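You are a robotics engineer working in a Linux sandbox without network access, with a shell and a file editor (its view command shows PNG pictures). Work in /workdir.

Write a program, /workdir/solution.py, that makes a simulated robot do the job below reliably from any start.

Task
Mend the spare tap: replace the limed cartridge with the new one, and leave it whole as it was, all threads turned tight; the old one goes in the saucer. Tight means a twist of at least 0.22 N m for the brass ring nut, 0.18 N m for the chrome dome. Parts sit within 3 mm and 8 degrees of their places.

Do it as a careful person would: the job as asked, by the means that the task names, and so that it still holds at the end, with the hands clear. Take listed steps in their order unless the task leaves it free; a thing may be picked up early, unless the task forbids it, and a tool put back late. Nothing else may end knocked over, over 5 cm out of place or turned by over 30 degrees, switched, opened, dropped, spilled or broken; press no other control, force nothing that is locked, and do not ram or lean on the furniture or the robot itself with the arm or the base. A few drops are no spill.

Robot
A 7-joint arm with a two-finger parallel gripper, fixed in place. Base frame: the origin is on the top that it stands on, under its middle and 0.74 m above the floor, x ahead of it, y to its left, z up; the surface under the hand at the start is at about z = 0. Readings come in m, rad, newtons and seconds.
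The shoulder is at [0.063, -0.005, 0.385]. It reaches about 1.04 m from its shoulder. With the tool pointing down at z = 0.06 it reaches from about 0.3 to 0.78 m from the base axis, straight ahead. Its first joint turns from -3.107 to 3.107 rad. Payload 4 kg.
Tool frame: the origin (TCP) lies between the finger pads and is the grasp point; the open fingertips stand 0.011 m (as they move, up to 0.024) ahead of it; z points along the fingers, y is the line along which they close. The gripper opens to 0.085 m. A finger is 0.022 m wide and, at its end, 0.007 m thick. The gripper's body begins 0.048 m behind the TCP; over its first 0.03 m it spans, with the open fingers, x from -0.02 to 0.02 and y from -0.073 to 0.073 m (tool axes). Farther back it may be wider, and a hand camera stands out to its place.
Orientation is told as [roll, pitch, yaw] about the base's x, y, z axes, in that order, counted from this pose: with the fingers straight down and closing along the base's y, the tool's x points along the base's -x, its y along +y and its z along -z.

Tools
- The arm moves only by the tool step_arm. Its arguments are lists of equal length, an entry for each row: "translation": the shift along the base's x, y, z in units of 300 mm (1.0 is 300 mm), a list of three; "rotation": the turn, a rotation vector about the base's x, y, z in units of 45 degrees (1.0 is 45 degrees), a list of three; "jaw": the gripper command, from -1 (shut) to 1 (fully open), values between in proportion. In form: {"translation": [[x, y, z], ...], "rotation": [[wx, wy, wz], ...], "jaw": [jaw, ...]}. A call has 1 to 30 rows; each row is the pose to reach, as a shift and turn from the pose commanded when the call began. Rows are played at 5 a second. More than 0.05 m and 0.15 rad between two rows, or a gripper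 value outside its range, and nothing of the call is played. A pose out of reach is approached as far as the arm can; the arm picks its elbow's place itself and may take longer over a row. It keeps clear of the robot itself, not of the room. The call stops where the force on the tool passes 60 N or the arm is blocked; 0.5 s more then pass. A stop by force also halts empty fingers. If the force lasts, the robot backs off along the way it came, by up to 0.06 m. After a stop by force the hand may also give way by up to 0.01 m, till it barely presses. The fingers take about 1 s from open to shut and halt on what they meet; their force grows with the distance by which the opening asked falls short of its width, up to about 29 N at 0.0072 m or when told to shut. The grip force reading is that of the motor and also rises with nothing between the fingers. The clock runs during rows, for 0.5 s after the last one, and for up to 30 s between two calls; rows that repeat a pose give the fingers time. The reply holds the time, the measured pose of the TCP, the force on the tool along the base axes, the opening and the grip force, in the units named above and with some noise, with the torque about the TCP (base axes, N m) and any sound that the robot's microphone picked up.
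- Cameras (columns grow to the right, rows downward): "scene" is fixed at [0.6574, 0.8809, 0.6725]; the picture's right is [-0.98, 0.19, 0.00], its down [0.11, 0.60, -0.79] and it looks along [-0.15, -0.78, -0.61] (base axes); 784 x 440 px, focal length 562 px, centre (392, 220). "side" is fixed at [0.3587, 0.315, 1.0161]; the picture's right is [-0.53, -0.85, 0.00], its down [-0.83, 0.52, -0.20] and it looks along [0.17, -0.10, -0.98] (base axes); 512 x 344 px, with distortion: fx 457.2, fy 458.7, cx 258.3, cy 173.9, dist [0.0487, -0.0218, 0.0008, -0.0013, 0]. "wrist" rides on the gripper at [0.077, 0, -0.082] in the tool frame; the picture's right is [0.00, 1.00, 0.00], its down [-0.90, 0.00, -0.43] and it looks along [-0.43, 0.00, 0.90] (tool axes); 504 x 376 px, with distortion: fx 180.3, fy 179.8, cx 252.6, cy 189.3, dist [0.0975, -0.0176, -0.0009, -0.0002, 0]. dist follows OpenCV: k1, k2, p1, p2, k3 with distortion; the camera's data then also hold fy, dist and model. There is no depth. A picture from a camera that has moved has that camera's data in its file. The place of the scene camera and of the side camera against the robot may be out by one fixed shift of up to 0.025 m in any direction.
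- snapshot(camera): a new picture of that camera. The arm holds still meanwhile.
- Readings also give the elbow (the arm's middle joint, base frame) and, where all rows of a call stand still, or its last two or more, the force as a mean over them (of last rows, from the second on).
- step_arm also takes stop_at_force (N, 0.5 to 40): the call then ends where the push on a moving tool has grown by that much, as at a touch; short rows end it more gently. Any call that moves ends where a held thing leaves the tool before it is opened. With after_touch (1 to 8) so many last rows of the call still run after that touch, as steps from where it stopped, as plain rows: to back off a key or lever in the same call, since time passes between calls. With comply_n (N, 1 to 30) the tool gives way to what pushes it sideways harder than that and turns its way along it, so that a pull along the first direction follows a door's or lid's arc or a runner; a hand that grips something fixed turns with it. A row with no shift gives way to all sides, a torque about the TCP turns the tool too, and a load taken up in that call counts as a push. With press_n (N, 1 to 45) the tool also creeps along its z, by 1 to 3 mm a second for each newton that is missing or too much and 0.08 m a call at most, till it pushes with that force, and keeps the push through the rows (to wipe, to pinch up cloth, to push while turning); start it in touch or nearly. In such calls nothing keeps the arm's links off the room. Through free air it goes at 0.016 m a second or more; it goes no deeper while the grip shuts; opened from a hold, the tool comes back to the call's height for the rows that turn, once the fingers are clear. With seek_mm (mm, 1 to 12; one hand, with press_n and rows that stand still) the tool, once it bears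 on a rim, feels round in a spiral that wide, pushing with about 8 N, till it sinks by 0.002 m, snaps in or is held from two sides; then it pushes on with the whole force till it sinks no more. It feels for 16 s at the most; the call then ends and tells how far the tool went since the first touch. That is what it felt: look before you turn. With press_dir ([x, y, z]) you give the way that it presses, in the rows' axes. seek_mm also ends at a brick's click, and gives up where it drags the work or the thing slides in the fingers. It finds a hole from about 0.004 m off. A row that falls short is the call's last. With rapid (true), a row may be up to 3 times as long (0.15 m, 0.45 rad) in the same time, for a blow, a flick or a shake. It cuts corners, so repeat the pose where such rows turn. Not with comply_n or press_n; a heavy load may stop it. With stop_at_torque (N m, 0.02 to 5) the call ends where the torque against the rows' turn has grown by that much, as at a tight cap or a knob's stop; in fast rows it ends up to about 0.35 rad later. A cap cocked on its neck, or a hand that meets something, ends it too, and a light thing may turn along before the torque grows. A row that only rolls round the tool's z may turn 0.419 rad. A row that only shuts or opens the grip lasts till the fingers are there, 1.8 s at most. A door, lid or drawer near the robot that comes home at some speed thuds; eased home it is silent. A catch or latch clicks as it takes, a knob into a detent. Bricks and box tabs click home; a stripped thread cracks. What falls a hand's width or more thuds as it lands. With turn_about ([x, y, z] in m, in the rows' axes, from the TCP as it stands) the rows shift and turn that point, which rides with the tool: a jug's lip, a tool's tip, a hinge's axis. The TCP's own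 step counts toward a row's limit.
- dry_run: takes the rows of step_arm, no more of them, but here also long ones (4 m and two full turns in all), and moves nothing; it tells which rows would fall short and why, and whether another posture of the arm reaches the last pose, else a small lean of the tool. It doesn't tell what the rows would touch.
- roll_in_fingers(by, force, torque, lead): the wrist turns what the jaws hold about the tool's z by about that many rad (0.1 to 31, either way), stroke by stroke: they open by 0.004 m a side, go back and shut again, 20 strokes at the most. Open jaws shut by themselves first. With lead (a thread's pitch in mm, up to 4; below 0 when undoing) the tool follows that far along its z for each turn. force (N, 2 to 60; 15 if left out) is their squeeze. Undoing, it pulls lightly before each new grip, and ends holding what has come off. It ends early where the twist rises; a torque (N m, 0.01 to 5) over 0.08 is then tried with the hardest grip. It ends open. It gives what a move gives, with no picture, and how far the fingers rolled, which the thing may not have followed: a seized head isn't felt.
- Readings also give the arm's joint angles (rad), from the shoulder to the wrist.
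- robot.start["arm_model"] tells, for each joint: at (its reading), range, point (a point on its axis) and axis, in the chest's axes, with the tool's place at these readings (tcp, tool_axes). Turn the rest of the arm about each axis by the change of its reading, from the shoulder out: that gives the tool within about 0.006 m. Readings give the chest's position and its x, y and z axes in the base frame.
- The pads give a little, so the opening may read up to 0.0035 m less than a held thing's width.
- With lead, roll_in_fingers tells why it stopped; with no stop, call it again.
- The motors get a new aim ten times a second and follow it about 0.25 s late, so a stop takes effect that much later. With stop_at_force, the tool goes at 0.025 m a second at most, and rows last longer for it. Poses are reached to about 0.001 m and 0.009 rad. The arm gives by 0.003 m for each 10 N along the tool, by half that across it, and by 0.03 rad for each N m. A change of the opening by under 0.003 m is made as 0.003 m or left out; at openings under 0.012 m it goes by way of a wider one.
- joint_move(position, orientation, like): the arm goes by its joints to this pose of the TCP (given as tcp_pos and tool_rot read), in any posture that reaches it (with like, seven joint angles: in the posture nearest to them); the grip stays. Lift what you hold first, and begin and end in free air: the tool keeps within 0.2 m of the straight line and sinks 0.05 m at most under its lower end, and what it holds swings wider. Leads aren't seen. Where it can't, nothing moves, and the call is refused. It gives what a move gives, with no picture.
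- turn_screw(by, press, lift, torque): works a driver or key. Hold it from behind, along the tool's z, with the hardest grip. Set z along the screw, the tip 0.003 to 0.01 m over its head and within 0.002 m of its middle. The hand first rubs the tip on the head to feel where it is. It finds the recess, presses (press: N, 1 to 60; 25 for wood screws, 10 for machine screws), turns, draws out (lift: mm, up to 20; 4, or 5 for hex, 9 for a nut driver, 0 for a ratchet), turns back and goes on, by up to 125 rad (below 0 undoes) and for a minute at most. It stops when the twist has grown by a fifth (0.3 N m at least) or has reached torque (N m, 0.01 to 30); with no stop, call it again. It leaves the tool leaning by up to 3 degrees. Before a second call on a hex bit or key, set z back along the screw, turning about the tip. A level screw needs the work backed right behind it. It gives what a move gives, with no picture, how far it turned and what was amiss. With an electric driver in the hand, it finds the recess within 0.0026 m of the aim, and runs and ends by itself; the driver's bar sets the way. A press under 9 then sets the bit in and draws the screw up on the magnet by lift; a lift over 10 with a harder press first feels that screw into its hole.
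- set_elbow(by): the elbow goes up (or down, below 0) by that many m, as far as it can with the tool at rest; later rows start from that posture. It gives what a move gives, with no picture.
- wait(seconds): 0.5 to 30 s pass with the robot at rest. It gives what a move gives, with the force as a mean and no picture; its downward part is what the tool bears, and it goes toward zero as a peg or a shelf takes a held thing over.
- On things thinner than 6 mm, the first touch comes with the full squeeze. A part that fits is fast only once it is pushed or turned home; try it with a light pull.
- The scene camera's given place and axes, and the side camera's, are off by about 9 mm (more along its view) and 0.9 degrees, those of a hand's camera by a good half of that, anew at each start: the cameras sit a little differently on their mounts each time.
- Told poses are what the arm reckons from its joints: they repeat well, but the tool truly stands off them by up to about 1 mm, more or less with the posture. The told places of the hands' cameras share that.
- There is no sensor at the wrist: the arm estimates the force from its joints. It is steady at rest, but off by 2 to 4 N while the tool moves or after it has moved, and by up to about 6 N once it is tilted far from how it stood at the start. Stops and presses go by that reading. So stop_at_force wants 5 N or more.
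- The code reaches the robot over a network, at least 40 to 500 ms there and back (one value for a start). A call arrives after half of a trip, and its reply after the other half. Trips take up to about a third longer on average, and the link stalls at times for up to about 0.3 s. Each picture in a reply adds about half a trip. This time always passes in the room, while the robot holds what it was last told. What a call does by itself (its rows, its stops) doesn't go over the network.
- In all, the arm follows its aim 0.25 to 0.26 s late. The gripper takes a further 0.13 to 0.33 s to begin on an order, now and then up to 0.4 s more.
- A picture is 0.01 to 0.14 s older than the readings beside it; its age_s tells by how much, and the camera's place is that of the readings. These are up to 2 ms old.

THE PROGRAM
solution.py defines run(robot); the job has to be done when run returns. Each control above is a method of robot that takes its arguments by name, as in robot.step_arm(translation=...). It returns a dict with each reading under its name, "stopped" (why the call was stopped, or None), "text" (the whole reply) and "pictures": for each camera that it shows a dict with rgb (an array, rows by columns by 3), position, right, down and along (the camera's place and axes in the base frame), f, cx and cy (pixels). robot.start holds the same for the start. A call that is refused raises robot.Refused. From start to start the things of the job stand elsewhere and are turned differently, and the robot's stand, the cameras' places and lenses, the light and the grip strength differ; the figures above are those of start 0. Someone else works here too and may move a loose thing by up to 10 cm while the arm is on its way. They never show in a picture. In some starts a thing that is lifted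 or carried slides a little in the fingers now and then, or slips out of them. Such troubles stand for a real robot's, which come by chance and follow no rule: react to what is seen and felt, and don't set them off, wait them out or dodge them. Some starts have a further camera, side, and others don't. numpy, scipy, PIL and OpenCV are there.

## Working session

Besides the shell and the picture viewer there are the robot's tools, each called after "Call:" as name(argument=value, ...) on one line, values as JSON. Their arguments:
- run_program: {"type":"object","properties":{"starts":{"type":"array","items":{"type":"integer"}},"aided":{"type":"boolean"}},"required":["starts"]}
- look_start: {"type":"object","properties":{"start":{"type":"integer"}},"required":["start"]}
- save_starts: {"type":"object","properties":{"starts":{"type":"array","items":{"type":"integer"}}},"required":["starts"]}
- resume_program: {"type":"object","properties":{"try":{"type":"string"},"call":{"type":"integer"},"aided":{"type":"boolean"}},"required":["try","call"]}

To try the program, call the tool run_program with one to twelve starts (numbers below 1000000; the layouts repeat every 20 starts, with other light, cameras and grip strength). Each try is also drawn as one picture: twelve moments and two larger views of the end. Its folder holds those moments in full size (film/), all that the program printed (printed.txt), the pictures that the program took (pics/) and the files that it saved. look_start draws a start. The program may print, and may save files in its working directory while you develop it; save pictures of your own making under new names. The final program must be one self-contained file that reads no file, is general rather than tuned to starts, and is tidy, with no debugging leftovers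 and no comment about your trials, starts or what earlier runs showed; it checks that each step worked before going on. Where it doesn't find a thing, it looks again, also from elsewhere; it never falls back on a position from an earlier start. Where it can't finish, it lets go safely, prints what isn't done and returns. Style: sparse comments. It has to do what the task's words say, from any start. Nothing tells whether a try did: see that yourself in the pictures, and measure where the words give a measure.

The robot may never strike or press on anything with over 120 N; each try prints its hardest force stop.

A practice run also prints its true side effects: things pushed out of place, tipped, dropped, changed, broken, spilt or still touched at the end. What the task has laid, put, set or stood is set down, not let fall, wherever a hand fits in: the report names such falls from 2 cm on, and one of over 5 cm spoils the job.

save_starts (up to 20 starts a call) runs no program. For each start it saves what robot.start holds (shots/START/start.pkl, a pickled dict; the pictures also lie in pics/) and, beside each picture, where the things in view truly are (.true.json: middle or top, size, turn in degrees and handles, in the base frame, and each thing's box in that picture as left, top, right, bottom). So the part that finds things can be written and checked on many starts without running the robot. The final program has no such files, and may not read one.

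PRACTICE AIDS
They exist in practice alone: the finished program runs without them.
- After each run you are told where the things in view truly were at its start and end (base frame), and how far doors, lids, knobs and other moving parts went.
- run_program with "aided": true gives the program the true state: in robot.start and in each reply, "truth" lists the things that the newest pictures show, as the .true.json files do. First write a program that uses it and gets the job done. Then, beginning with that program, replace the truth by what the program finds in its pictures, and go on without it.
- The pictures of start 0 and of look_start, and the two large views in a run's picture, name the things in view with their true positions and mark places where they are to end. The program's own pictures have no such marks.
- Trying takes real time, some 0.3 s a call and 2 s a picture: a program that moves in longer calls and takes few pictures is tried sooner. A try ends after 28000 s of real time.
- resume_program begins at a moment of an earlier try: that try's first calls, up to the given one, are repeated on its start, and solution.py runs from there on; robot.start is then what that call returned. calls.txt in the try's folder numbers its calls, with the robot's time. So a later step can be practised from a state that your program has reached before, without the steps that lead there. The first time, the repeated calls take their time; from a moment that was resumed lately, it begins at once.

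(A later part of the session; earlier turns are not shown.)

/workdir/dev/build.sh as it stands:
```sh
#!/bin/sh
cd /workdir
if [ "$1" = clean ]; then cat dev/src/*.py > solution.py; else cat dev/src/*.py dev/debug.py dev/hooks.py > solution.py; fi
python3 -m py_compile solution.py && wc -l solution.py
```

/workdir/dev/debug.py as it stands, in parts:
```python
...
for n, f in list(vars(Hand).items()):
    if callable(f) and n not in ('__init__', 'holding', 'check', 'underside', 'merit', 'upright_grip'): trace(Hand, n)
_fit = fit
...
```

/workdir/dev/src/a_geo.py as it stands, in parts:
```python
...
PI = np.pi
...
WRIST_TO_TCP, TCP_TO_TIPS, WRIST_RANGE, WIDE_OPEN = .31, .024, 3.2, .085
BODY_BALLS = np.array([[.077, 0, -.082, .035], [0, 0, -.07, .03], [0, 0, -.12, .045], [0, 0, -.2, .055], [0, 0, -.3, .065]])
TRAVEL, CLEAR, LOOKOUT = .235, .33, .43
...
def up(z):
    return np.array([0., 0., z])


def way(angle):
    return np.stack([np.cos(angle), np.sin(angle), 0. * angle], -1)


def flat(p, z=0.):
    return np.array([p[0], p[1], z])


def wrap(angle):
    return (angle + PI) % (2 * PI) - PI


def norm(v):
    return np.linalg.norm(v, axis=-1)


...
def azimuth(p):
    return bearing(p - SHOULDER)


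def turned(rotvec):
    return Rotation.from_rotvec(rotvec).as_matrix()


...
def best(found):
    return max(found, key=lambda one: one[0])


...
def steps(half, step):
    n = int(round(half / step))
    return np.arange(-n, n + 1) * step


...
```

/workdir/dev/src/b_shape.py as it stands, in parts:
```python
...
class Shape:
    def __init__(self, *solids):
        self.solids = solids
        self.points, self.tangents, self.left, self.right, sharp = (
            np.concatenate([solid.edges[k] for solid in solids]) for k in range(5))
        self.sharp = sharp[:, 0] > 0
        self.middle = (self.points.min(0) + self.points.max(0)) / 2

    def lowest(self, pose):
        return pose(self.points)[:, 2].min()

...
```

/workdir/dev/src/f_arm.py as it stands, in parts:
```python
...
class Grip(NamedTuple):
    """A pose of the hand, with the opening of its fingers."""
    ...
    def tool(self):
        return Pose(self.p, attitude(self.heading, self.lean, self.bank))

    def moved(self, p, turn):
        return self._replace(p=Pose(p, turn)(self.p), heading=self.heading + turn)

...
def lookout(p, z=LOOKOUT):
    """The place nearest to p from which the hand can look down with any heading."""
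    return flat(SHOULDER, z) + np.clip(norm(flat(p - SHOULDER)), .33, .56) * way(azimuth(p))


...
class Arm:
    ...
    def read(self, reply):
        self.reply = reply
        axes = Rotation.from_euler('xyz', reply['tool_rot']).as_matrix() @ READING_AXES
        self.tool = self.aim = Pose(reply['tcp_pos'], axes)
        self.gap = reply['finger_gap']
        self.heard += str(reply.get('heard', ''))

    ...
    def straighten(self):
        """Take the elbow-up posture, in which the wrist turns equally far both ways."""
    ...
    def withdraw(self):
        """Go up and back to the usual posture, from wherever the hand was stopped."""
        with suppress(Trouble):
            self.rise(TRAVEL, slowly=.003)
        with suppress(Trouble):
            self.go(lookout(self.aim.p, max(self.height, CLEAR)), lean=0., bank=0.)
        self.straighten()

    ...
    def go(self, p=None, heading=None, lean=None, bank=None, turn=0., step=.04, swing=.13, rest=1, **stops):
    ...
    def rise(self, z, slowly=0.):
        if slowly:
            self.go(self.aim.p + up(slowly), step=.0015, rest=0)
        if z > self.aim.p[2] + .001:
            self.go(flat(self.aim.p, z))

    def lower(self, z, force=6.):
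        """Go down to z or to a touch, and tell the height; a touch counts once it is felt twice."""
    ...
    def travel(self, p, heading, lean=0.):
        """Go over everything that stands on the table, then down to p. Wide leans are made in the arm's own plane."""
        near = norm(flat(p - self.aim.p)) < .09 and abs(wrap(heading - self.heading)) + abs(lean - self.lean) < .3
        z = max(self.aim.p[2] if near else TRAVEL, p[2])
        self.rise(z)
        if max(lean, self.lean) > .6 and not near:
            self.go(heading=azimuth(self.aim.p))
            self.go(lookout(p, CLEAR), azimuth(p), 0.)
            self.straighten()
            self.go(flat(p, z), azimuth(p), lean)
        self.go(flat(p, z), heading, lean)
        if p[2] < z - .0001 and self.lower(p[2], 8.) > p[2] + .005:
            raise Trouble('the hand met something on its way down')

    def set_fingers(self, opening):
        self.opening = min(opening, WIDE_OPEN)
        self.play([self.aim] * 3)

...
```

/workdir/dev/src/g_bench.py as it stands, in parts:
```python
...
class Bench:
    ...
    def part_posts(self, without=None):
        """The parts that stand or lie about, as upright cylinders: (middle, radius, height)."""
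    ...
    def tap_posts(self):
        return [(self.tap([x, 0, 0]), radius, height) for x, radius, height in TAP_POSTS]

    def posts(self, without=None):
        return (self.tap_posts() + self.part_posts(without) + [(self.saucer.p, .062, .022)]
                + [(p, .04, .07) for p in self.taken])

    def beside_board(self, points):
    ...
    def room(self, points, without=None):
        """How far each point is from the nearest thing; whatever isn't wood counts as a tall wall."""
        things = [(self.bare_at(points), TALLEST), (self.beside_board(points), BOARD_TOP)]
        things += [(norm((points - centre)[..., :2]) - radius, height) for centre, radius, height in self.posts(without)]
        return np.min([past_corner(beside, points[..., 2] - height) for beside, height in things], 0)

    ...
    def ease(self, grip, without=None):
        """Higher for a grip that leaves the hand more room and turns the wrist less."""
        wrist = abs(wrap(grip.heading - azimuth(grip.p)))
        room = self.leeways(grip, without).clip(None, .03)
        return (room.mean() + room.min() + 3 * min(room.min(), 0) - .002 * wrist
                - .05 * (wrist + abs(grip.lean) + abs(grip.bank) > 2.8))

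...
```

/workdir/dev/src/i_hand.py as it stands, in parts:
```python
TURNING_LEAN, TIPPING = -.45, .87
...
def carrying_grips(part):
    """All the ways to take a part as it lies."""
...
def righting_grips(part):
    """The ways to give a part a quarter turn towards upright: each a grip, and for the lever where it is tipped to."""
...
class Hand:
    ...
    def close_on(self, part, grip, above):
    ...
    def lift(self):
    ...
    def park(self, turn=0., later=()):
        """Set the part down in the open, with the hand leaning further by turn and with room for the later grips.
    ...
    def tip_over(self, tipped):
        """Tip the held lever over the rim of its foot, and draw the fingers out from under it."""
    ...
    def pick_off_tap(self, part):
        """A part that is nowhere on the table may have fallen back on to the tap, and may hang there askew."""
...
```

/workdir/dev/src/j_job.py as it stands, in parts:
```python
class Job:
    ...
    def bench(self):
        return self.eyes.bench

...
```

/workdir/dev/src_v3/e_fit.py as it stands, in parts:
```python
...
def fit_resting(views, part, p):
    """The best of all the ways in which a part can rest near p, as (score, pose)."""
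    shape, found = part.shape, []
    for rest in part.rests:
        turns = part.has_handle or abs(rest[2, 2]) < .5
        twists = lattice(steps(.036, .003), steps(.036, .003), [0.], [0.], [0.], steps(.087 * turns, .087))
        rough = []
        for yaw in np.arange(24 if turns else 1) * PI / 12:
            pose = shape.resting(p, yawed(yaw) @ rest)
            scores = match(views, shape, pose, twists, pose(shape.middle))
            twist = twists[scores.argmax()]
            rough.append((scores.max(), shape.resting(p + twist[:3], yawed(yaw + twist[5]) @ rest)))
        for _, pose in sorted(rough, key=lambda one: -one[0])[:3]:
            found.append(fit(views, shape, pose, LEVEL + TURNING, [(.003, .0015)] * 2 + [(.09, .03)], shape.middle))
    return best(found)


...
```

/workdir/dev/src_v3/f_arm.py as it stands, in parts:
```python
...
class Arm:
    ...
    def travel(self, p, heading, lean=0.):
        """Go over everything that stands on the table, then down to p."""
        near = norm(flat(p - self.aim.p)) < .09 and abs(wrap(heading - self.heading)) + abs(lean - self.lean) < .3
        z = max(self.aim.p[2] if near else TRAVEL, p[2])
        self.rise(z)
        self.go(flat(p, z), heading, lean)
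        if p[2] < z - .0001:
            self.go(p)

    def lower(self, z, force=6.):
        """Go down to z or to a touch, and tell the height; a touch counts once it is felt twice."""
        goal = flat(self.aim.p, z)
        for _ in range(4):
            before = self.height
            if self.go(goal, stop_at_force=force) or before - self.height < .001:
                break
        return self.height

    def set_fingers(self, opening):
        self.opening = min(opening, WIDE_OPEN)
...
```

```bash
cd /workdir; cat dev/src/i_hand.py
```

```text
TURNING_LEAN, TIPPING = -.45, .87


def grip_on(middle, floor, heading, lean, width):
    """The grip with the TCP as near to middle as the floor lets the fingertips come."""
    back = max(floor + tip_depth(lean) + .002 - middle[2], 0.) / np.cos(lean)
    return Grip(middle - back * attitude(heading, lean)[:, 2], heading, lean, min(width + .02, WIDE_OPEN))


def is_lying(pose):
    return abs(pose.axes[2, 2]) < .5


def carrying_grips(part):
    """All the ways to take a part as it lies."""
    pose = part.pose
    axis, waist = bearing(pose.axes[:, 2]), pose(up(part.waist))
    if is_lying(pose):
        ways = [(pose(up(part.height / 2)), axis + PI / 2, part.height)]
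        ways += [(waist, axis, 2 * part.radius)] * (not part.has_handle)
    else:
        twists = steps(.4, .2) if part.has_handle else steps(PI / 2, .26)
        ways = [(waist, pose.yaw + twist, 2 * part.radius) for twist in twists]
    if part.has_handle:
        ways += [(pose(point), pose.yaw, .002 if is_lying(pose) else .009) for point in HANDLE]
    return [grip_on(middle, part.shape.lowest(pose), heading + side, lean, width)
            for middle, heading, width in ways for side in (0, PI) for lean in (TURNING_LEAN, 0., .3, .55, .8)]


def righting_grips(part):
    """The ways to give a part a quarter turn towards upright: each a grip, and for the lever where it is tipped to."""
    pose = part.pose
    axis, waist, floor = bearing(pose.axes[:, 2]), pose(up(part.waist)), part.shape.lowest(pose)
    if is_lying(pose) and part.has_handle:
        rim, ways = flat(pose.p, floor), []
        for side in (1, -1):
            grip = grip_on(waist, floor + part.radius, axis - side * PI / 2, 0., part.height)
            tipped = rim + turned(side * TIPPING * way(grip.heading)) @ (grip.p - rim)
            ways.append([grip, grip._replace(p=tipped, bank=side * TIPPING)])
        return ways
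    if is_lying(pose):
        headings = [axis]
    else:
        headings = (pose.yaw + (np.array([.4, -.4]) if part.has_handle else steps(PI, .3))) if pose.tilt > 1 else []
    return [[grip_on(waist + .01 * way(heading), floor, heading, TURNING_LEAN, 2 * part.radius)] for heading in headings]


class Hand:
    """Takes, carries and sets down the parts; hold is the pose of the held one in the tool's frame."""

    def __init__(self, arm, eyes):
        self.arm, self.eyes = arm, eyes
        self.part = self.hold = self.width = self.lean = self.square = None
        self.tried = []

    @property
    def pose(self):
        return Pose(self.arm.tool(self.hold.p), self.arm.tool.axes @ self.hold.axes)

    @property
    def twist(self):
        """By how much the hand's heading differs from the way that the part points."""
        return -bearing(attitude(0., self.lean) @ self.hold.axes[:, 0])

    def close_on(self, part, grip, above):
        arm, p = self.arm, grip.p
        arm.opening, part.stands = grip.opening, False
        arm.travel(flat(p, min(p[2] + above, TRAVEL)), grip.heading, grip.lean)
        arm.centre_over(p)
        if arm.lower(p[2]) > p[2] + .003:
            raise Trouble(f'the fingers met something over the {part.name}')
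        arm.centre_over(p)
        tool = arm.tool
        arm.set_fingers(0.)
        if arm.gap < .002:
            raise Trouble(f'the fingers did not find the {part.name}')
        self.hold = Pose(tool.local(part.pose.p), tool.axes.T @ part.pose.axes)
        self.part, self.width, self.lean, self.square = part, arm.gap, grip.lean, False

    @staticmethod
    def upright_grip(part, heading, lean=0.):
        p = part.pose.p + up(part.grip + tip_depth(lean) - TCP_TO_TIPS)
        p -= max(TCP_TO_TIPS * np.sin(lean) - .011 * np.cos(lean), 0) * way(heading)
        return Grip(p, heading, lean, part.width + .025)

    def grasp(self, part, grip):
        self.close_on(part, grip, .038)
        if abs(self.width - part.width) > .0025:
            self.part = None
            raise Trouble(f'the fingers did not close on the {part.name}')
        self.hold.p[1], self.square = 0., not grip.lean

    def holding(self):
        return self.part and abs(self.arm.gap - self.width) < (.0025 if self.square else .4 * self.width)

    def check(self):
        if not self.holding():
            raise Trouble(f'the {self.part.name} has left the fingers')

    def lift(self):
        arm, part = self.arm, self.part
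        start = arm.aim.p
        arm.go(start + up(.009), step=.0015, rest=2)
        if part.in_tap and not (arm.height > start[2] + .005 and arm.go(start + up(.04), step=.002, stop_at_force=9)):
            arm.go(flat(start, max(start[2], arm.height - .009)), step=.003)
            raise Trouble(f'the {part.name} still holds to the tap')
        part.in_tap, part.pose = False, None
        arm.rise(TRAVEL)
        self.check()

    def see_foot(self):
        """A part may slide in the fingers: see how far it stands out now, and give the height of its lowest point."""
        arm, part = self.arm, self.part
        self.check()
        if self.square:
            self.hold.p[2] = part.grip + .007
            _, pose = fit([arm.look()], part.shape, self.pose, [shift(up(1.))], [(.011, .001)])
            self.hold.p[2] = arm.tool.local(pose.p)[2]
        return part.shape.lowest(self.pose)

    def underside(self, heading, lean):
        """From the TCP to the point under the part's waist, level with its lowest point."""
        axes = attitude(heading, lean)
        pose = Pose(axes @ self.hold.p, axes @ self.hold.axes)
        return flat(pose(up(self.part.waist)), self.part.shape.lowest(pose))

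    def bring(self, p, heading, lean, above):
        """Hold the part that high over p; gives the height of the tool with the part at p."""
        arm = self.arm
        if norm(flat(p - self.pose.p)) > .01 or lean != arm.lean:
            arm.travel(flat(p - self.underside(heading, lean), TRAVEL), heading, lean)
        self.see_foot()
        goal = p - self.underside(heading, lean)
        arm.go(goal + up(above), heading, lean)
        arm.centre_over(p, self.hold(up(self.part.waist)))
        self.check()
        return goal[2]

    def release(self):
        part, arm, pose = self.part, self.arm, self.pose
        if not part.in_tap:
            part.pose = part.shape.resting(flat(pose(part.shape.middle)), yawed(pose.yaw) if pose.tilt < .5 else pose.axes)
        self.part, part.stands = None, self.square
        arm.set_fingers(self.width + .025)
        arm.rise(0., slowly=.003)
        arm.go(arm.aim(up(-.04)), step=.01)

    def set_down(self, p, heading, lean):
        """Gives False, with the part still held, where it meets something on the way down."""
        z = self.bring(p, heading, lean, .07)
        self.arm.lower(z - .012)
        if self.see_foot() > p[2] + (.012 if self.square else .03):
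            return False
        self.release()
        return True

    def park(self, turn=0., later=()):
        """Set the part down in the open, with the hand leaning further by turn and with room for the later grips.

        These are told from the place under the part, with the hand's heading at zero.
        """
        bench, part, lean = self.eyes.bench, self.part, self.lean + turn
        for _ in range(4):
            grip = Grip(-self.underside(0., lean), 0., lean, self.width + .025)
            p, heading = bench.parking(part, [grip, grip._replace(p=grip.tool(up(-.04))), *later], -self.twist)
            if self.set_down(p, heading, lean):
                return
            bench.taken.append(p)
            self.lift()
        raise Trouble(f'there is no free place for the {part.name}')

    def tip_over(self, tipped):
        """Tip the held lever over the rim of its foot, and draw the fingers out from under it."""
        arm = self.arm
        arm.rise(arm.height + .008)
        arm.go(tipped.p + up(.008), bank=tipped.bank, swing=.08)
        arm.lower(tipped.p[2])
        self.part = None
        arm.set_fingers(self.width + .008)
        arm.go(arm.aim.p - .04 * np.sign(tipped.bank) * way(tipped.heading + PI / 2) + up(.008), step=.004)
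        arm.go(arm.aim.p + up(.06))
        arm.go(flat(arm.aim.p, TRAVEL), bank=0.)
        arm.withdraw()

    def merit(self, part, grip):
        """How easy a grip is, less what it has in common with those that were tried."""
        alike = sum(np.exp(-norm(grip.p - old.p) / .015 - norm((grip.tool.axes - old.tool.axes).ravel()))
                    for old in self.tried)
        return self.eyes.bench.ease(grip, part) - .01 * abs(grip.lean) - .05 * alike

    def rearrange(self, part):
        """Bring a part that lies badly one step nearer to standing upright in the open."""
        pose, ways = part.pose, righting_grips(part)
        merit, grips = best([(0., None)] + [(min(self.merit(part, grip) for grip in one), one) for one in ways])
        if grips and (len(grips) == 1 or part.shape.lowest(pose) < .003):
            self.tried.append(grips[0])
            self.close_on(part, grips[0], TRAVEL)
            if grips[1:]:
                self.tip_over(grips[1])
            else:
                self.lift()
                self.park(PI / 2)
            return
        grip = max(carrying_grips(part), key=lambda one: self.merit(part, one) - .2 * norm(flat(one.p - pose.p)))
        self.tried.append(grip)
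        self.close_on(part, grip, TRAVEL)
        self.lift()
        later = min(ways, key=lambda one: abs(wrap(one[0].heading - grip.heading)), default=[])
        self.park(0., [one.moved(-flat(pose(up(part.waist))), 0.).moved(np.zeros(3), -grip.heading) for one in later])

    def pick_off_tap(self, part):
        """A part that is nowhere on the table may have fallen back on to the tap, and may hang there askew."""
        tap = self.eyes.find_tap()
        least = .008 if 'cartridge' in part.name else 2 * part.radius - .004
        for z in (part.seat + min(part.grip, .06) + .003, .183):
            part.pose = Pose(tap.p + up(z - min(part.grip, .06)), tap.yaw)
            with suppress(Trouble):
                self.close_on(part, Grip(tap.p + up(z), tap.yaw), .038)
            if self.part and self.width > least:
                part.in_tap = True
                self.lift()
                self.park()
                return
            self.part = part.pose = None
            self.let_go()
        raise Trouble(f'the {part.name} was not found')

    def fetch(self, part):
        """Have a loose part stand upright where the hand can take it, and know just where."""
        for _ in range(8):
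            if part.stands and self.eyes.inspect(part):
                return
            self.eyes.search(part)
            part.stands = bool(part.pose) and part.pose.tilt < .1 and part.pose.p[2] < .003 and self.eyes.inspect(part)
            if part.stands:
                return
            if part.pose:
                self.rearrange(part)
            else:
                self.pick_off_tap(part)
        raise Trouble(f'the {part.name} does not come to stand')

    def let_go(self):
        """Put down what is still held, and get the hand clear."""
        if self.holding() and not self.part.in_tap:
            self.arm.withdraw()
            self.park()
        self.part = None
        with suppress(Trouble):
            self.arm.set_fingers(self.arm.opening or self.arm.gap + .016)
        self.arm.withdraw()
```

```bash
cd /workdir; cat dev/src/j_job.py
```

```text
class Job:
    def __init__(self, robot):
        self.arm = Arm(robot)
        self.lever, self.dome, self.nut, self.old, self.new = self.parts = make_parts()
        self.eyes = Eyes(self.arm, self.parts)
        self.hand = Hand(self.arm, self.eyes)

    @property
    def bench(self):
        return self.eyes.bench

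    def survey(self):
        if not self.bench:
            self.eyes.survey()
        self.hand.fetch(self.new)
        self.eyes.find_saucer()

    def holds_fast(self):
        """Try the held part with a light pull."""
        arm = self.arm
        start = arm.tool.p
        arm.go(flat(arm.aim.p, start[2] + .004), step=.0015, rest=2)
        fast = arm.height - start[2] < .002
        if fast:
            arm.go(flat(arm.aim.p, start[2]))
        return fast

    def grip_afresh(self, z, wrist=None):
        """Let go of a part on the tap and take it again, at that height and with that turn of the wrist."""
        arm = self.arm
        arm.set_fingers(self.hand.width + .018)
        arm.go(flat(arm.aim.p, z))
        if wrist is not None:
            arm.roll(wrist - arm.wrist)
        arm.centre_over(self.bench.tap.p)
        arm.set_fingers(0.)
        self.hand.check()

    def unscrew(self, part):
        arm = self.arm
        for stroke in range(8):
            if not self.holds_fast():
                return
            part.threaded = max(part.threaded, stroke * 5.2)
            self.grip_afresh(arm.height, -2.6)
            arm.go(flat(arm.aim.p, arm.height + .0015))
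            arm.roll(5.2)
            self.hand.check()
            arm.go(flat(arm.aim.p, arm.height))
        raise Trouble(f'the {part.name} does not come off')

    def take(self, part, lean=0.):
        """Get a part into the hand, from the tap or from wherever it stands."""
        if part.in_tap:
            tap = self.eyes.find_tap()
            part.pose = Pose(tap.p + up(part.seat), tap.yaw)
        else:
            self.hand.fetch(part)
        tap, pose = self.bench.tap, part.pose
        if part.has_handle:
            twists = steps(.4, .2)
        else:
            twists = steps(PI, .2) if part.pitch else np.arange(4) * PI / 2
        twist = max(twists, key=lambda twist: (
            self.bench.ease(self.hand.upright_grip(part, pose.yaw + twist, lean), part)
            - .02 * abs(twist) * part.has_handle
            - .004 * abs(wrap(pose.yaw + twist - self.arm.heading))
            - .05 * (abs(wrap(tap.yaw + twist - azimuth(tap.p))) > 2.8 and not part.pitch)))
        try:
            self.hand.grasp(part, self.hand.upright_grip(part, pose.yaw + twist, lean))
        except Trouble:
            if part.in_tap:
                part.in_tap, part.pose = False, None
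            raise
        if part.in_tap and part.pitch:
            self.unscrew(part)
        self.hand.lift()

    def take_off(self, part):
        if part.in_tap:
            self.take(part)
            self.hand.park()
        self.hand.fetch(part)

    def discard(self, part):
        hand = self.hand
        if not part.in_tap and self.eyes.saucer_is_filled():
            return
        self.take(part, reaching_lean(self.bench.saucer.p))
        self.eyes.find_saucer(hand.lean)
        saucer = self.bench.saucer.p
        if not hand.set_down(saucer + up(.005), azimuth(saucer), hand.lean):
            raise Trouble('the cartridge met something over the saucer')
        if not self.eyes.saucer_is_filled():
            raise Trouble('the cartridge is not in the saucer')

    def insert(self, part):
        arm, hand, tap = self.arm, self.hand, self.bench.tap
        heading = tap.yaw + hand.twist
        if part.pitch:
            heading = max(steps(PI, .2), key=lambda one: self.bench.ease(Grip(tap(up(part.seat + part.grip)), one)))
        tries = [(np.zeros(3), 0.)] + [(.0018 * way(heading + k * PI / 2), 0.) for k in range(4)]
        tries += [(np.zeros(3), turn) for turn in (.07, -.07) if not part.pitch]
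        for offset, turn in tries:
            z = hand.bring(tap.p + offset + up(part.seat), heading + turn, 0., .04)
            arm.lower(z - .005)
            if hand.see_foot() < part.seat + .007:
                part.in_tap = True
                return
            arm.rise(z + .04, slowly=.004)
        raise Trouble(f'the {part.name} does not go on')

    def tighten(self, part):
        arm, rolled = self.arm, 0.
        self.grip_afresh(part.seat + part.grip + .003)
        arm.lower(arm.height - .005)
        for _ in range(6):
            rolled += arm.roll_in_fingers(by=25, force=30, lead=part.pitch * 1000, torque=.3)
            if arm.reply['stopped'] and rolled > part.threaded - 1:
                break
        else:
            raise Trouble(f'the {part.name} does not run down its thread')
        self.grip_afresh(part.seat + part.grip + .001, 1.)
        arm.go(turn=-.35, swing=.02, stop_at_torque=.5)
        if not self.holds_fast():
            raise Trouble(f'the {part.name} has not taken the thread')

    def press_home(self, part):
        arm = self.arm
        self.grip_afresh(part.seat + part.grip + .002)
        for _ in range(3):
            if 'snap' not in arm.heard:
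                arm.go(flat(arm.aim.p, part.seat + part.grip - .014), stop_at_force=35)
            if 'snap' in arm.heard:
                arm.go(flat(arm.aim.p, part.seat + part.grip))
                return
            arm.go(flat(arm.aim.p, part.seat + part.grip + .006), step=.002)
        raise Trouble(f'the {part.name} does not snap on')

    def put_on(self, part):
        if not part.in_tap:
            self.eyes.find_tap()
        self.take(part)
        self.arm.heard = ''
        self.insert(part)
        if part.pitch:
            self.tighten(part)
        if part is self.lever:
            self.press_home(part)
        self.hand.release()
        if part is self.lever and not self.eyes.lever_sits_right():
            raise Trouble('the lever does not sit as it did')

    def attempt(self, name, step, *arguments):
        for _ in range(8):
            try:
                step(*arguments)
                return True
            except (Trouble, self.arm.robot.Refused) as trouble:
                print(f'{name}: {trouble}')
            for _ in range(3):
                with suppress(Trouble, self.arm.robot.Refused):
                    self.hand.let_go()
                    break
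        return False

    def run(self):
        plan = [('find the things', self.survey)]
        plan += [(f'take off the {part.name}', self.take_off, part) for part in (self.lever, self.dome, self.nut)]
        plan += [('put the old cartridge in the saucer', self.discard, self.old)]
        plan += [(f'fit the {part.name}', self.put_on, part) for part in (self.new, self.nut, self.dome, self.lever)]
        while plan and self.attempt(*plan[0]):
            plan.pop(0)
        if plan:
            print('Not done:', '; '.join(name for name, *_ in plan))
        else:
            self.arm.rise(CLEAR)
            print('Done.')


def run(robot):
    Job(robot).run()
```

```bash
cd /workdir; ls runs | tail -3; ls runs/030* ; cat dev/brief.py | head -40; grep -n "tip_over" runs/030*/*45*/log.txt | head
```

```text
030_start45
030_start59
030_start7
runs/030_start12:
calls.txt
film
film.png
log.txt
meta.pkl
pics
printed.txt
solution.py

runs/030_start18:
calls.txt
film
film.png
log.txt
meta.pkl
pics
printed.txt
solution.py

runs/030_start21:
calls.txt
film
film.png
log.txt
meta.pkl
pics
printed.txt
solution.py

runs/030_start3:
calls.txt
film
film.png
log.txt
meta.pkl
pics
printed.txt
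solution.py

runs/030_start36:
calls.txt
film
film.png
log.txt
meta.pkl
pics
printed.txt
solution.py

runs/030_start45:
calls.txt
film
film.png
log.txt
meta.pkl
pics
printed.txt
solution.py

runs/030_start59:
calls.txt
film
film.png
log.txt
meta.pkl
pics
printed.txt
solution.py

runs/030_start7:
calls.txt
film
film.png
log.txt
meta.pkl
pics
printed.txt
solution.py
import sys,re
run,start=sys.argv[1:3]; lo=int(sys.argv[3]) if len(sys.argv)>3 else 0; hi=int(sys.argv[4]) if len(sys.argv)>4 else 10**9
n=0; pend={}
for l in open(f'/workdir/runs/{run}_start{start}/log.txt'):
    s=l.strip()
    m=re.match(r'\. (\d+) ',s)
    if m: n=int(m.group(1))
    if not lo<=n<=hi: continue
    if s.startswith('TRUTH'):
        name=re.sub(r'TRUTH +(held )?','',s).split(' (')[0]; pend[name]=s[6:]; continue
    keep=re.match(r'PRINT|> (tip_over|close_on|pick_off_tap|park )|< (examine|inspect|parking)|< set_down False',s) or ("stopped in" in s and "force on the tool changed" not in s) or 'out of reach' in s or 'leant' in s
    if s.startswith('< fit_resting') and '-f' in sys.argv: keep=True
    if keep:
        for v in pend.values(): print('      T',v)
        pend={}
        if s.startswith('. '): s=re.sub(r' F \[.*?gap','gap',s).replace('out of reach, approached as far as the arm can','OOR')
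        print(n,re.sub(r' +',' ',re.sub(r' cpu.*','',s))[:260])grep: runs/030*/*45*/log.txt: No such file or directory
```

```bash
cd /workdir; grep -n -A14 "> tip_over" runs/030_start45/log.txt | grep -v TRUTH | cut -c1-260 | head -60
```

```text
333:   > tip_over ( G(0.2506 0.5849 0.0395 h1.34 l0.00 o0.045 b0.87))
335-    . 189 step_arm  t 461.3 [0.2111, 0.5946, 0.0543] F [-0.9, 0.8, -1.9] Tz -0.36 gap 0.0244 q7 -0.393 el -0.11 stops so far: 1
337-    . 190 step_arm  t 464.4 [0.2505, 0.5846, 0.0469] F [-0.4, 0.3, -0.7] Tz -0.09 gap 0.0244 q7 0.326 el -0.25 stops so far: 1
339-    . 191 step_arm {'stop_at_force': 6.0} t 465.5 [0.2502, 0.5844, 0.04] F [-0.7, 0.1, 0.3] Tz -0.12 gap 0.0244 q7 0.333 el -0.25 stops so far: 1
341-    . 192 step_arm  t 467.2 [0.2499, 0.5842, 0.0389] F [-1.0, -0.5, 0.1] Tz -0.12 gap 0.0328 q7 0.335 el -0.24 stops so far: 1
343-    . 193 step_arm  t 469.8 [0.2708, 0.5778, 0.0445] F [-0.1, 2.6, -1.0] Tz 0.01 gap 0.0328 q7 0.379 el -0.23 the forearm leant on something, up to 46 N // hardest press of base, trunk or arm so far: 40 N // stops so far: 2 // stopped in row 11: the arm wa
344- PRINT fetch: the move was stopped (blocked)
345-  pic 42
346- > let_go ()
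347-  . 195 step_arm  t 471.3 [0.2708, 0.5779, 0.0444] F [0.3, 2.3, -0.9] Tz 0.0 gap 0.0328 q7 0.377 el -0.23 hardest press of base, trunk or arm so far: 40 N // stops so far: 2
```

View /workdir/runs/030_start45/film.png

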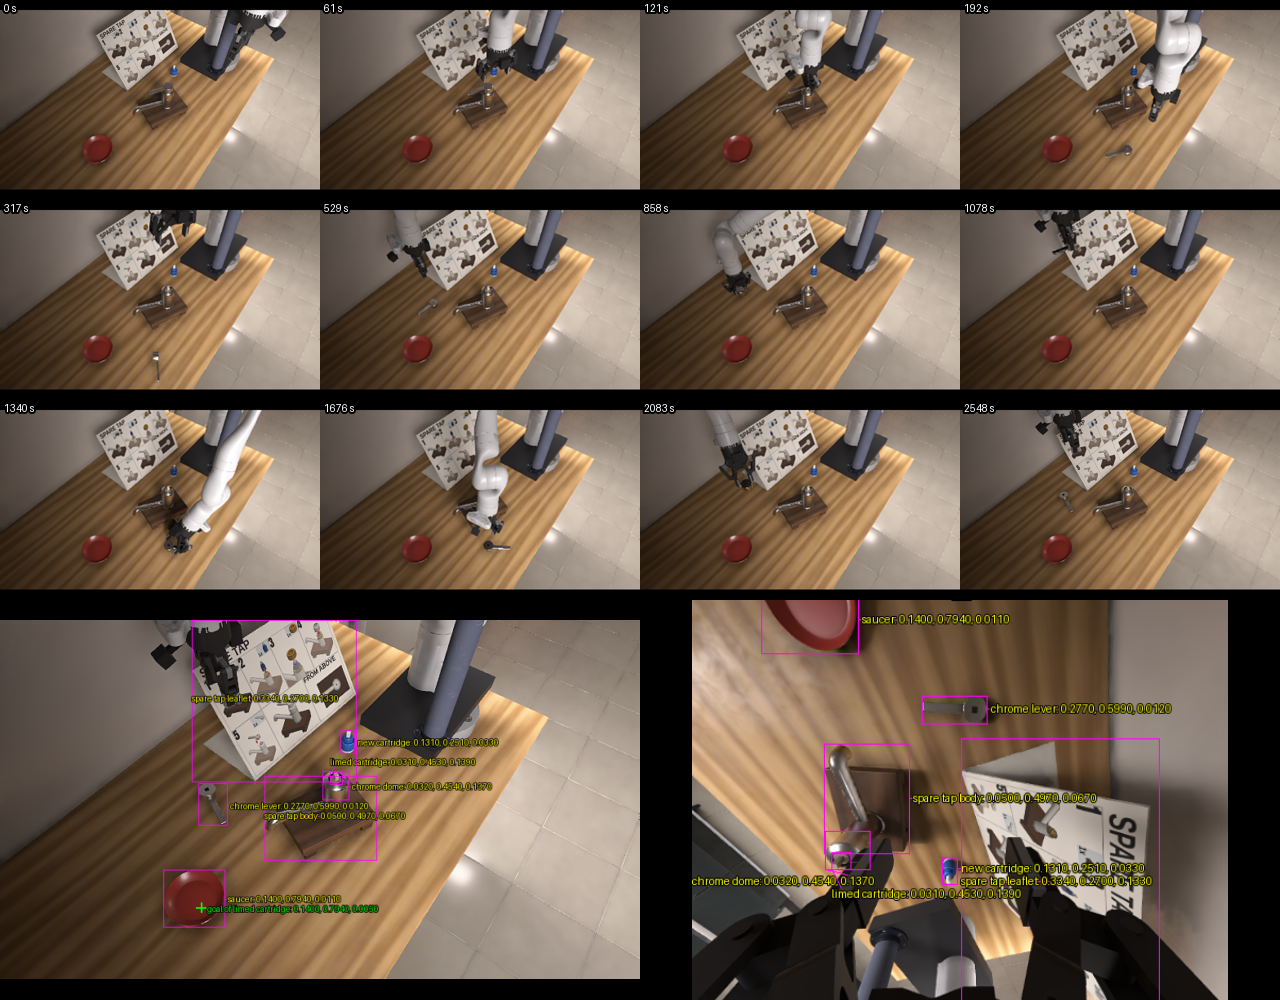

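```bash
cd /workdir; cp -r dev/src dev/src_v4; python3 - <<'EOF'
import re
def sub(f, a, b):
    p='dev/src/'+f; s=open(p).read(); assert s.count(a)==1,(f,a,s.count(a)); open(p,'w').write(s.replace(a,b))
sub('b_shape.py', "self.middle = (self.points.min(0) + self.points.max(0)) / 2", "self.middle = up(self.points[:, 2].max() / 2)")
sub('e_fit.py', "steps(.036, .003), steps(.036, .003)", "steps(.045, .003), steps(.045, .003)")
sub('a_geo.py', "[0, 0, -.2, .055], [0, 0, -.3, .065]]", "[0, 0, -.2, .055], [0, 0, -.31, .08]]")
sub('f_arm.py', '''        """Go over everything that stands on the table, then down to p. Wide leans are made in the arm's own plane."""
        near = norm(flat(p - self.aim.p)) < .09 and abs(wrap(heading - self.heading)) + abs(lean - self.lean) < .3
        z = max(self.aim.p[2] if near else TRAVEL, p[2])
        self.rise(z)
        if max(lean, self.lean) > .6 and not near:
            self.go(heading=azimuth(self.aim.p))
            self.go(lookout(p, CLEAR), azimuth(p), 0.)
            self.straighten()
            self.go(flat(p, z), azimuth(p), lean)
        self.go(flat(p, z), heading, lean)
''', '''        """Go over everything that stands on the table, then down to p."""
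        near = norm(flat(p - self.aim.p)) < .09 and abs(wrap(heading - self.heading)) + abs(lean - self.lean) < .3
        swing = abs(wrap(heading - azimuth(p) - self.wrist))
        z = max(self.aim.p[2] if near else TRAVEL, p[2])
        self.rise(z)
        # Wide turns are made upright, and wide leans in the arm's own plane.
        if not near and max(abs(lean), abs(self.lean)) > (.2 if swing > .8 else .6):
            if self.lean > .6:
                self.go(heading=azimuth(self.aim.p))
            self.go(lookout(self.aim.p, CLEAR), lean=0.)
            self.go(lookout(p, CLEAR), azimuth(p))
            self.straighten()
            if lean > .6:
                self.go(flat(p, z), azimuth(p), lean)
            else:
                self.go(heading=heading)
        self.go(flat(p, z), heading, lean)
''')
sub('g_bench.py', '''        return (self.tap_posts() + self.part_posts(without) + [(self.saucer.p, .062, .022)]
                + [(p, .04, .07) for p in self.taken])
''', '''        saucer = [(self.saucer.p, .05, .005)] + [(p, .012, .022) for p in self.saucer(.053 * way(np.arange(16) * PI / 8))]
        return self.tap_posts() + self.part_posts(without) + saucer + [(p, .04, .07) for p in self.taken]
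''')
sub('i_hand.py', '''    """The ways to give a part a quarter turn towards upright: each a grip, and for the lever where it is tipped to."""''',
 '''    """The ways to give a part a quarter turn towards upright; the lever's grips go on to where it is tipped and left."""''')
sub('i_hand.py', '''            tipped = rim + turned(side * TIPPING * way(grip.heading)) @ (grip.p - rim)
            ways.append([grip, grip._replace(p=tipped, bank=side * TIPPING)])
        return ways
''', '''            tipped = grip._replace(p=rim + turned(side * TIPPING * way(grip.heading)) @ (grip.p - rim), bank=side * TIPPING)
            ways.append([grip, tipped, tipped.moved(up(.008) - .04 * way(axis), 0.)])
        return ways
''')
sub('i_hand.py', '''class Hand:
''', '''def dragging_grips(part, bench):
    """The ways to draw a part into the open under the shut fingertips, each from its first grip to its last."""
    waist, shifts = part.pose(up(part.waist)), .04 * way(steps(PI, .3))
    p = flat(waist, part.pose(part.shape.points)[:, 2].max() + TCP_TO_TIPS)
    goal = p + shifts[bench.room(waist + shifts, part).argmax()]
    return [[Grip(p, heading, 0., 0.), Grip(goal, heading, 0., 0.)] for heading in azimuth(p) + steps(2.4, .3)]


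class Hand:
''')
s=open('dev/src/i_hand.py').read()
a=s.index("    def tip_over(self"); b=s.index("    def pick_off_tap(")
s=s[:a]+'''    def tip_over(self, tipped, left):
        """Tip the held lever over the rim of its foot, and draw the fingers out from under it."""
        arm = self.arm
        arm.rise(arm.height + .008)
        arm.go(tipped.p + up(.008), bank=tipped.bank, swing=.08)
        arm.lower(tipped.p[2])
        self.part = None
        arm.set_fingers(self.width + .008)
        arm.go(arm.aim.p + left.p - tipped.p, step=.004)
        arm.go(arm.aim.p + up(.06))
        arm.go(flat(arm.aim.p, TRAVEL), bank=0.)
        arm.withdraw()

    def drag(self, first, last):
        arm = self.arm
        arm.opening = 0.
        arm.travel(flat(first.p, TRAVEL), first.heading)
        arm.lower(first.p[2] - .015)
        arm.go(flat(last.p, arm.height), step=.004, press_n=7)
        arm.withdraw()
        arm.set_fingers(WIDE_OPEN)

    def easiest(self, part, ways):
        """The best of several runs of grips, with its merit; grips like those that were tried count for less."""
        def merit(grip):
            alike = sum(np.exp(-norm(grip.p - old.p) / .015 - norm((grip.tool.axes - old.tool.axes).ravel()))
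                        for old in self.tried)
            return (self.eyes.bench.ease(grip, part) - .01 * abs(grip.lean) - .05 * alike
                    - .2 * max(norm(flat(grip.p - part.pose.p)) - .02, 0) * (len(ways[0]) == 1))

        return best([(-9., None)] + [(min(map(merit, grips)), grips) for grips in ways])

    def rearrange(self, part):
        """Bring a part that lies badly one step nearer to standing upright in the open."""
        pose, ways = part.pose, righting_grips(part)
        merit, grips = self.easiest(part, ways)
        if merit > 0 and (len(grips) == 1 or part.shape.lowest(pose) < .003):
            self.tried.append(grips[0])
            self.close_on(part, grips[0], TRAVEL)
            if grips[1:]:
                self.tip_over(*grips[1:])
            else:
                self.lift()
                self.park(PI / 2)
            return
        merit, (grip,) = self.easiest(part, [[grip] for grip in carrying_grips(part)])
        dragging, grips = self.easiest(part, dragging_grips(part, self.eyes.bench))
        if merit < min(dragging - .03, 0):
            self.tried.append(grips[0])
            self.drag(*grips)
            return
        self.tried.append(grip)
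        self.close_on(part, grip, TRAVEL)
        self.lift()
        later = min(ways, key=lambda one: abs(wrap(one[0].heading - grip.heading)), default=[])
        self.park(0., [one.moved(-flat(pose(up(part.waist))), 0.).moved(np.zeros(3), -grip.heading) for one in later])

'''+s[b:]
open('dev/src/i_hand.py','w').write(s)
sub('j_job.py', '''        plan += [('put the old cartridge in the saucer', self.discard, self.old)]
        plan += [(f'fit the {part.name}', self.put_on, part) for part in (self.new, self.nut, self.dome, self.lever)]
''', '''        plan += [('put the old cartridge in the saucer', self.discard, self.old)]
        plan += [(f'fit the {part.name}', self.put_on, part) for part in (self.new, self.nut, self.dome, self.lever)]
        plan += [('see that the old cartridge is still in the saucer', self.discard, self.old)]
''')
EOF
sed -i "s/'underside', 'merit', 'upright_grip'/'underside', 'upright_grip'/" dev/debug.py; sed -i 's/> (tip_over|close_on/> (drag|tip_over|close_on/' dev/brief.py
cp dev/hooks.py dev/hooks_drill.py; head -1 dev/hooks_drill.py > dev/hooks.py; dev/build.sh
```

```text
1596 solution.py
```

```bash
cd /workdir; python3 - <<'EOF'
def sub(f, a, b):
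    p='dev/src/'+f; s=open(p).read(); assert s.count(a)==1,(f,a,s.count(a)); open(p,'w').write(s.replace(a,b))
sub('i_hand.py', '''            return (self.eyes.bench.ease(grip, part) - .01 * abs(grip.lean) - .05 * alike
                    - .2 * max(norm(flat(grip.p - part.pose.p)) - .02, 0) * (len(ways[0]) == 1))

        return best([(-9., None)] + [(min(map(merit, grips)), grips) for grips in ways])
''', '''            return self.eyes.bench.ease(grip, part) - .01 * abs(grip.lean) - .05 * alike

        def off_centre(grip):
            return max(norm(flat(grip.p - part.pose.p)) - .025, 0)

        return best([(-9., None)] + [(min(map(merit, grips)) - .25 * off_centre(grips[0]), grips) for grips in ways])
''')
EOF
dev/build.sh; cat dev/events.py
```

```text
1598 solution.py
import sys,re,glob,ast,numpy as np
# list slides, drops and moved things per run
for d in sorted(sum([glob.glob('runs/%s_*'%a) for a in sys.argv[1:]],[]),key=lambda d:(d[:8],int(d.split('start')[1]))):
    L=open(d+'/log.txt').read().split('\n'); out=[]; step=''; sub=''; held=None; base=None; last={}; pend=[]; brings=0; prevtcp=None
    for l in L:
        m=re.match(r' > (\w+) \((.*)\)',l)
        if m: step=(m[1]+m[2]).replace('cartridge','').strip()
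        m=re.match(r' +> (grasp|lift|unscrew|insert|tighten|release|bring|set_down|fit_board|inspect|find_saucer|close_on|search)',l)
        if m:
            sub=m[1]
            if sub=='close_on': base=None
            if sub=='insert': brings=0
            if sub=='bring': brings+=1
        if re.match(r' +< insert',l) and brings>1: out.append('%s: %d tries'%(step,brings))
        if 'PRINT' in l and 'Done.' not in l: out.append('!'+l.strip()[6:70])
        m=re.match(r' +TRUTH (held)? ?(.*?) (\(.*\))$',l)
        if m: pend.append((m[1],m[2].strip(),ast.literal_eval(m[3])))
        m=re.match(r' +\. (\d+) \w+ .*?t ([\d.]+) (\[.*?\]) F',l)
        if m:
            tcp=np.array(ast.literal_eval(m[3]))
            for h,n,(c,y,t) in pend:
                c=np.array(c)
                if h:
                    rel=np.array([np.linalg.norm((c-tcp)[:2]),(c-tcp)[2],(t or 0)/1000])
                    if base is None: base=rel
                    elif abs(rel-base).max()>.0025 and sub not in('unscrew','tighten'):
                        out.append('%s/%s#%s SLIDE dr%.0f dz%.0f tilt%s (z %.3f>%.3f)'%(step,sub,m[1],*((rel-base)[:2]*1000),t,prevtcp[2],tcp[2])); base=rel
                elif n in last and (np.linalg.norm(c-last[n][0])>.004 or abs((t or 0)-(last[n][1] or 0))>4):
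                    out.append('%s/%s#%s MOVED %s %s>%s t%s'%(step,sub,m[1],n,last[n][0],c,t))
                last[n]=(c,t)
            pend=[]; prevtcp=tcp
    print(d[5:]); [print('   ',o) for o in out]
```

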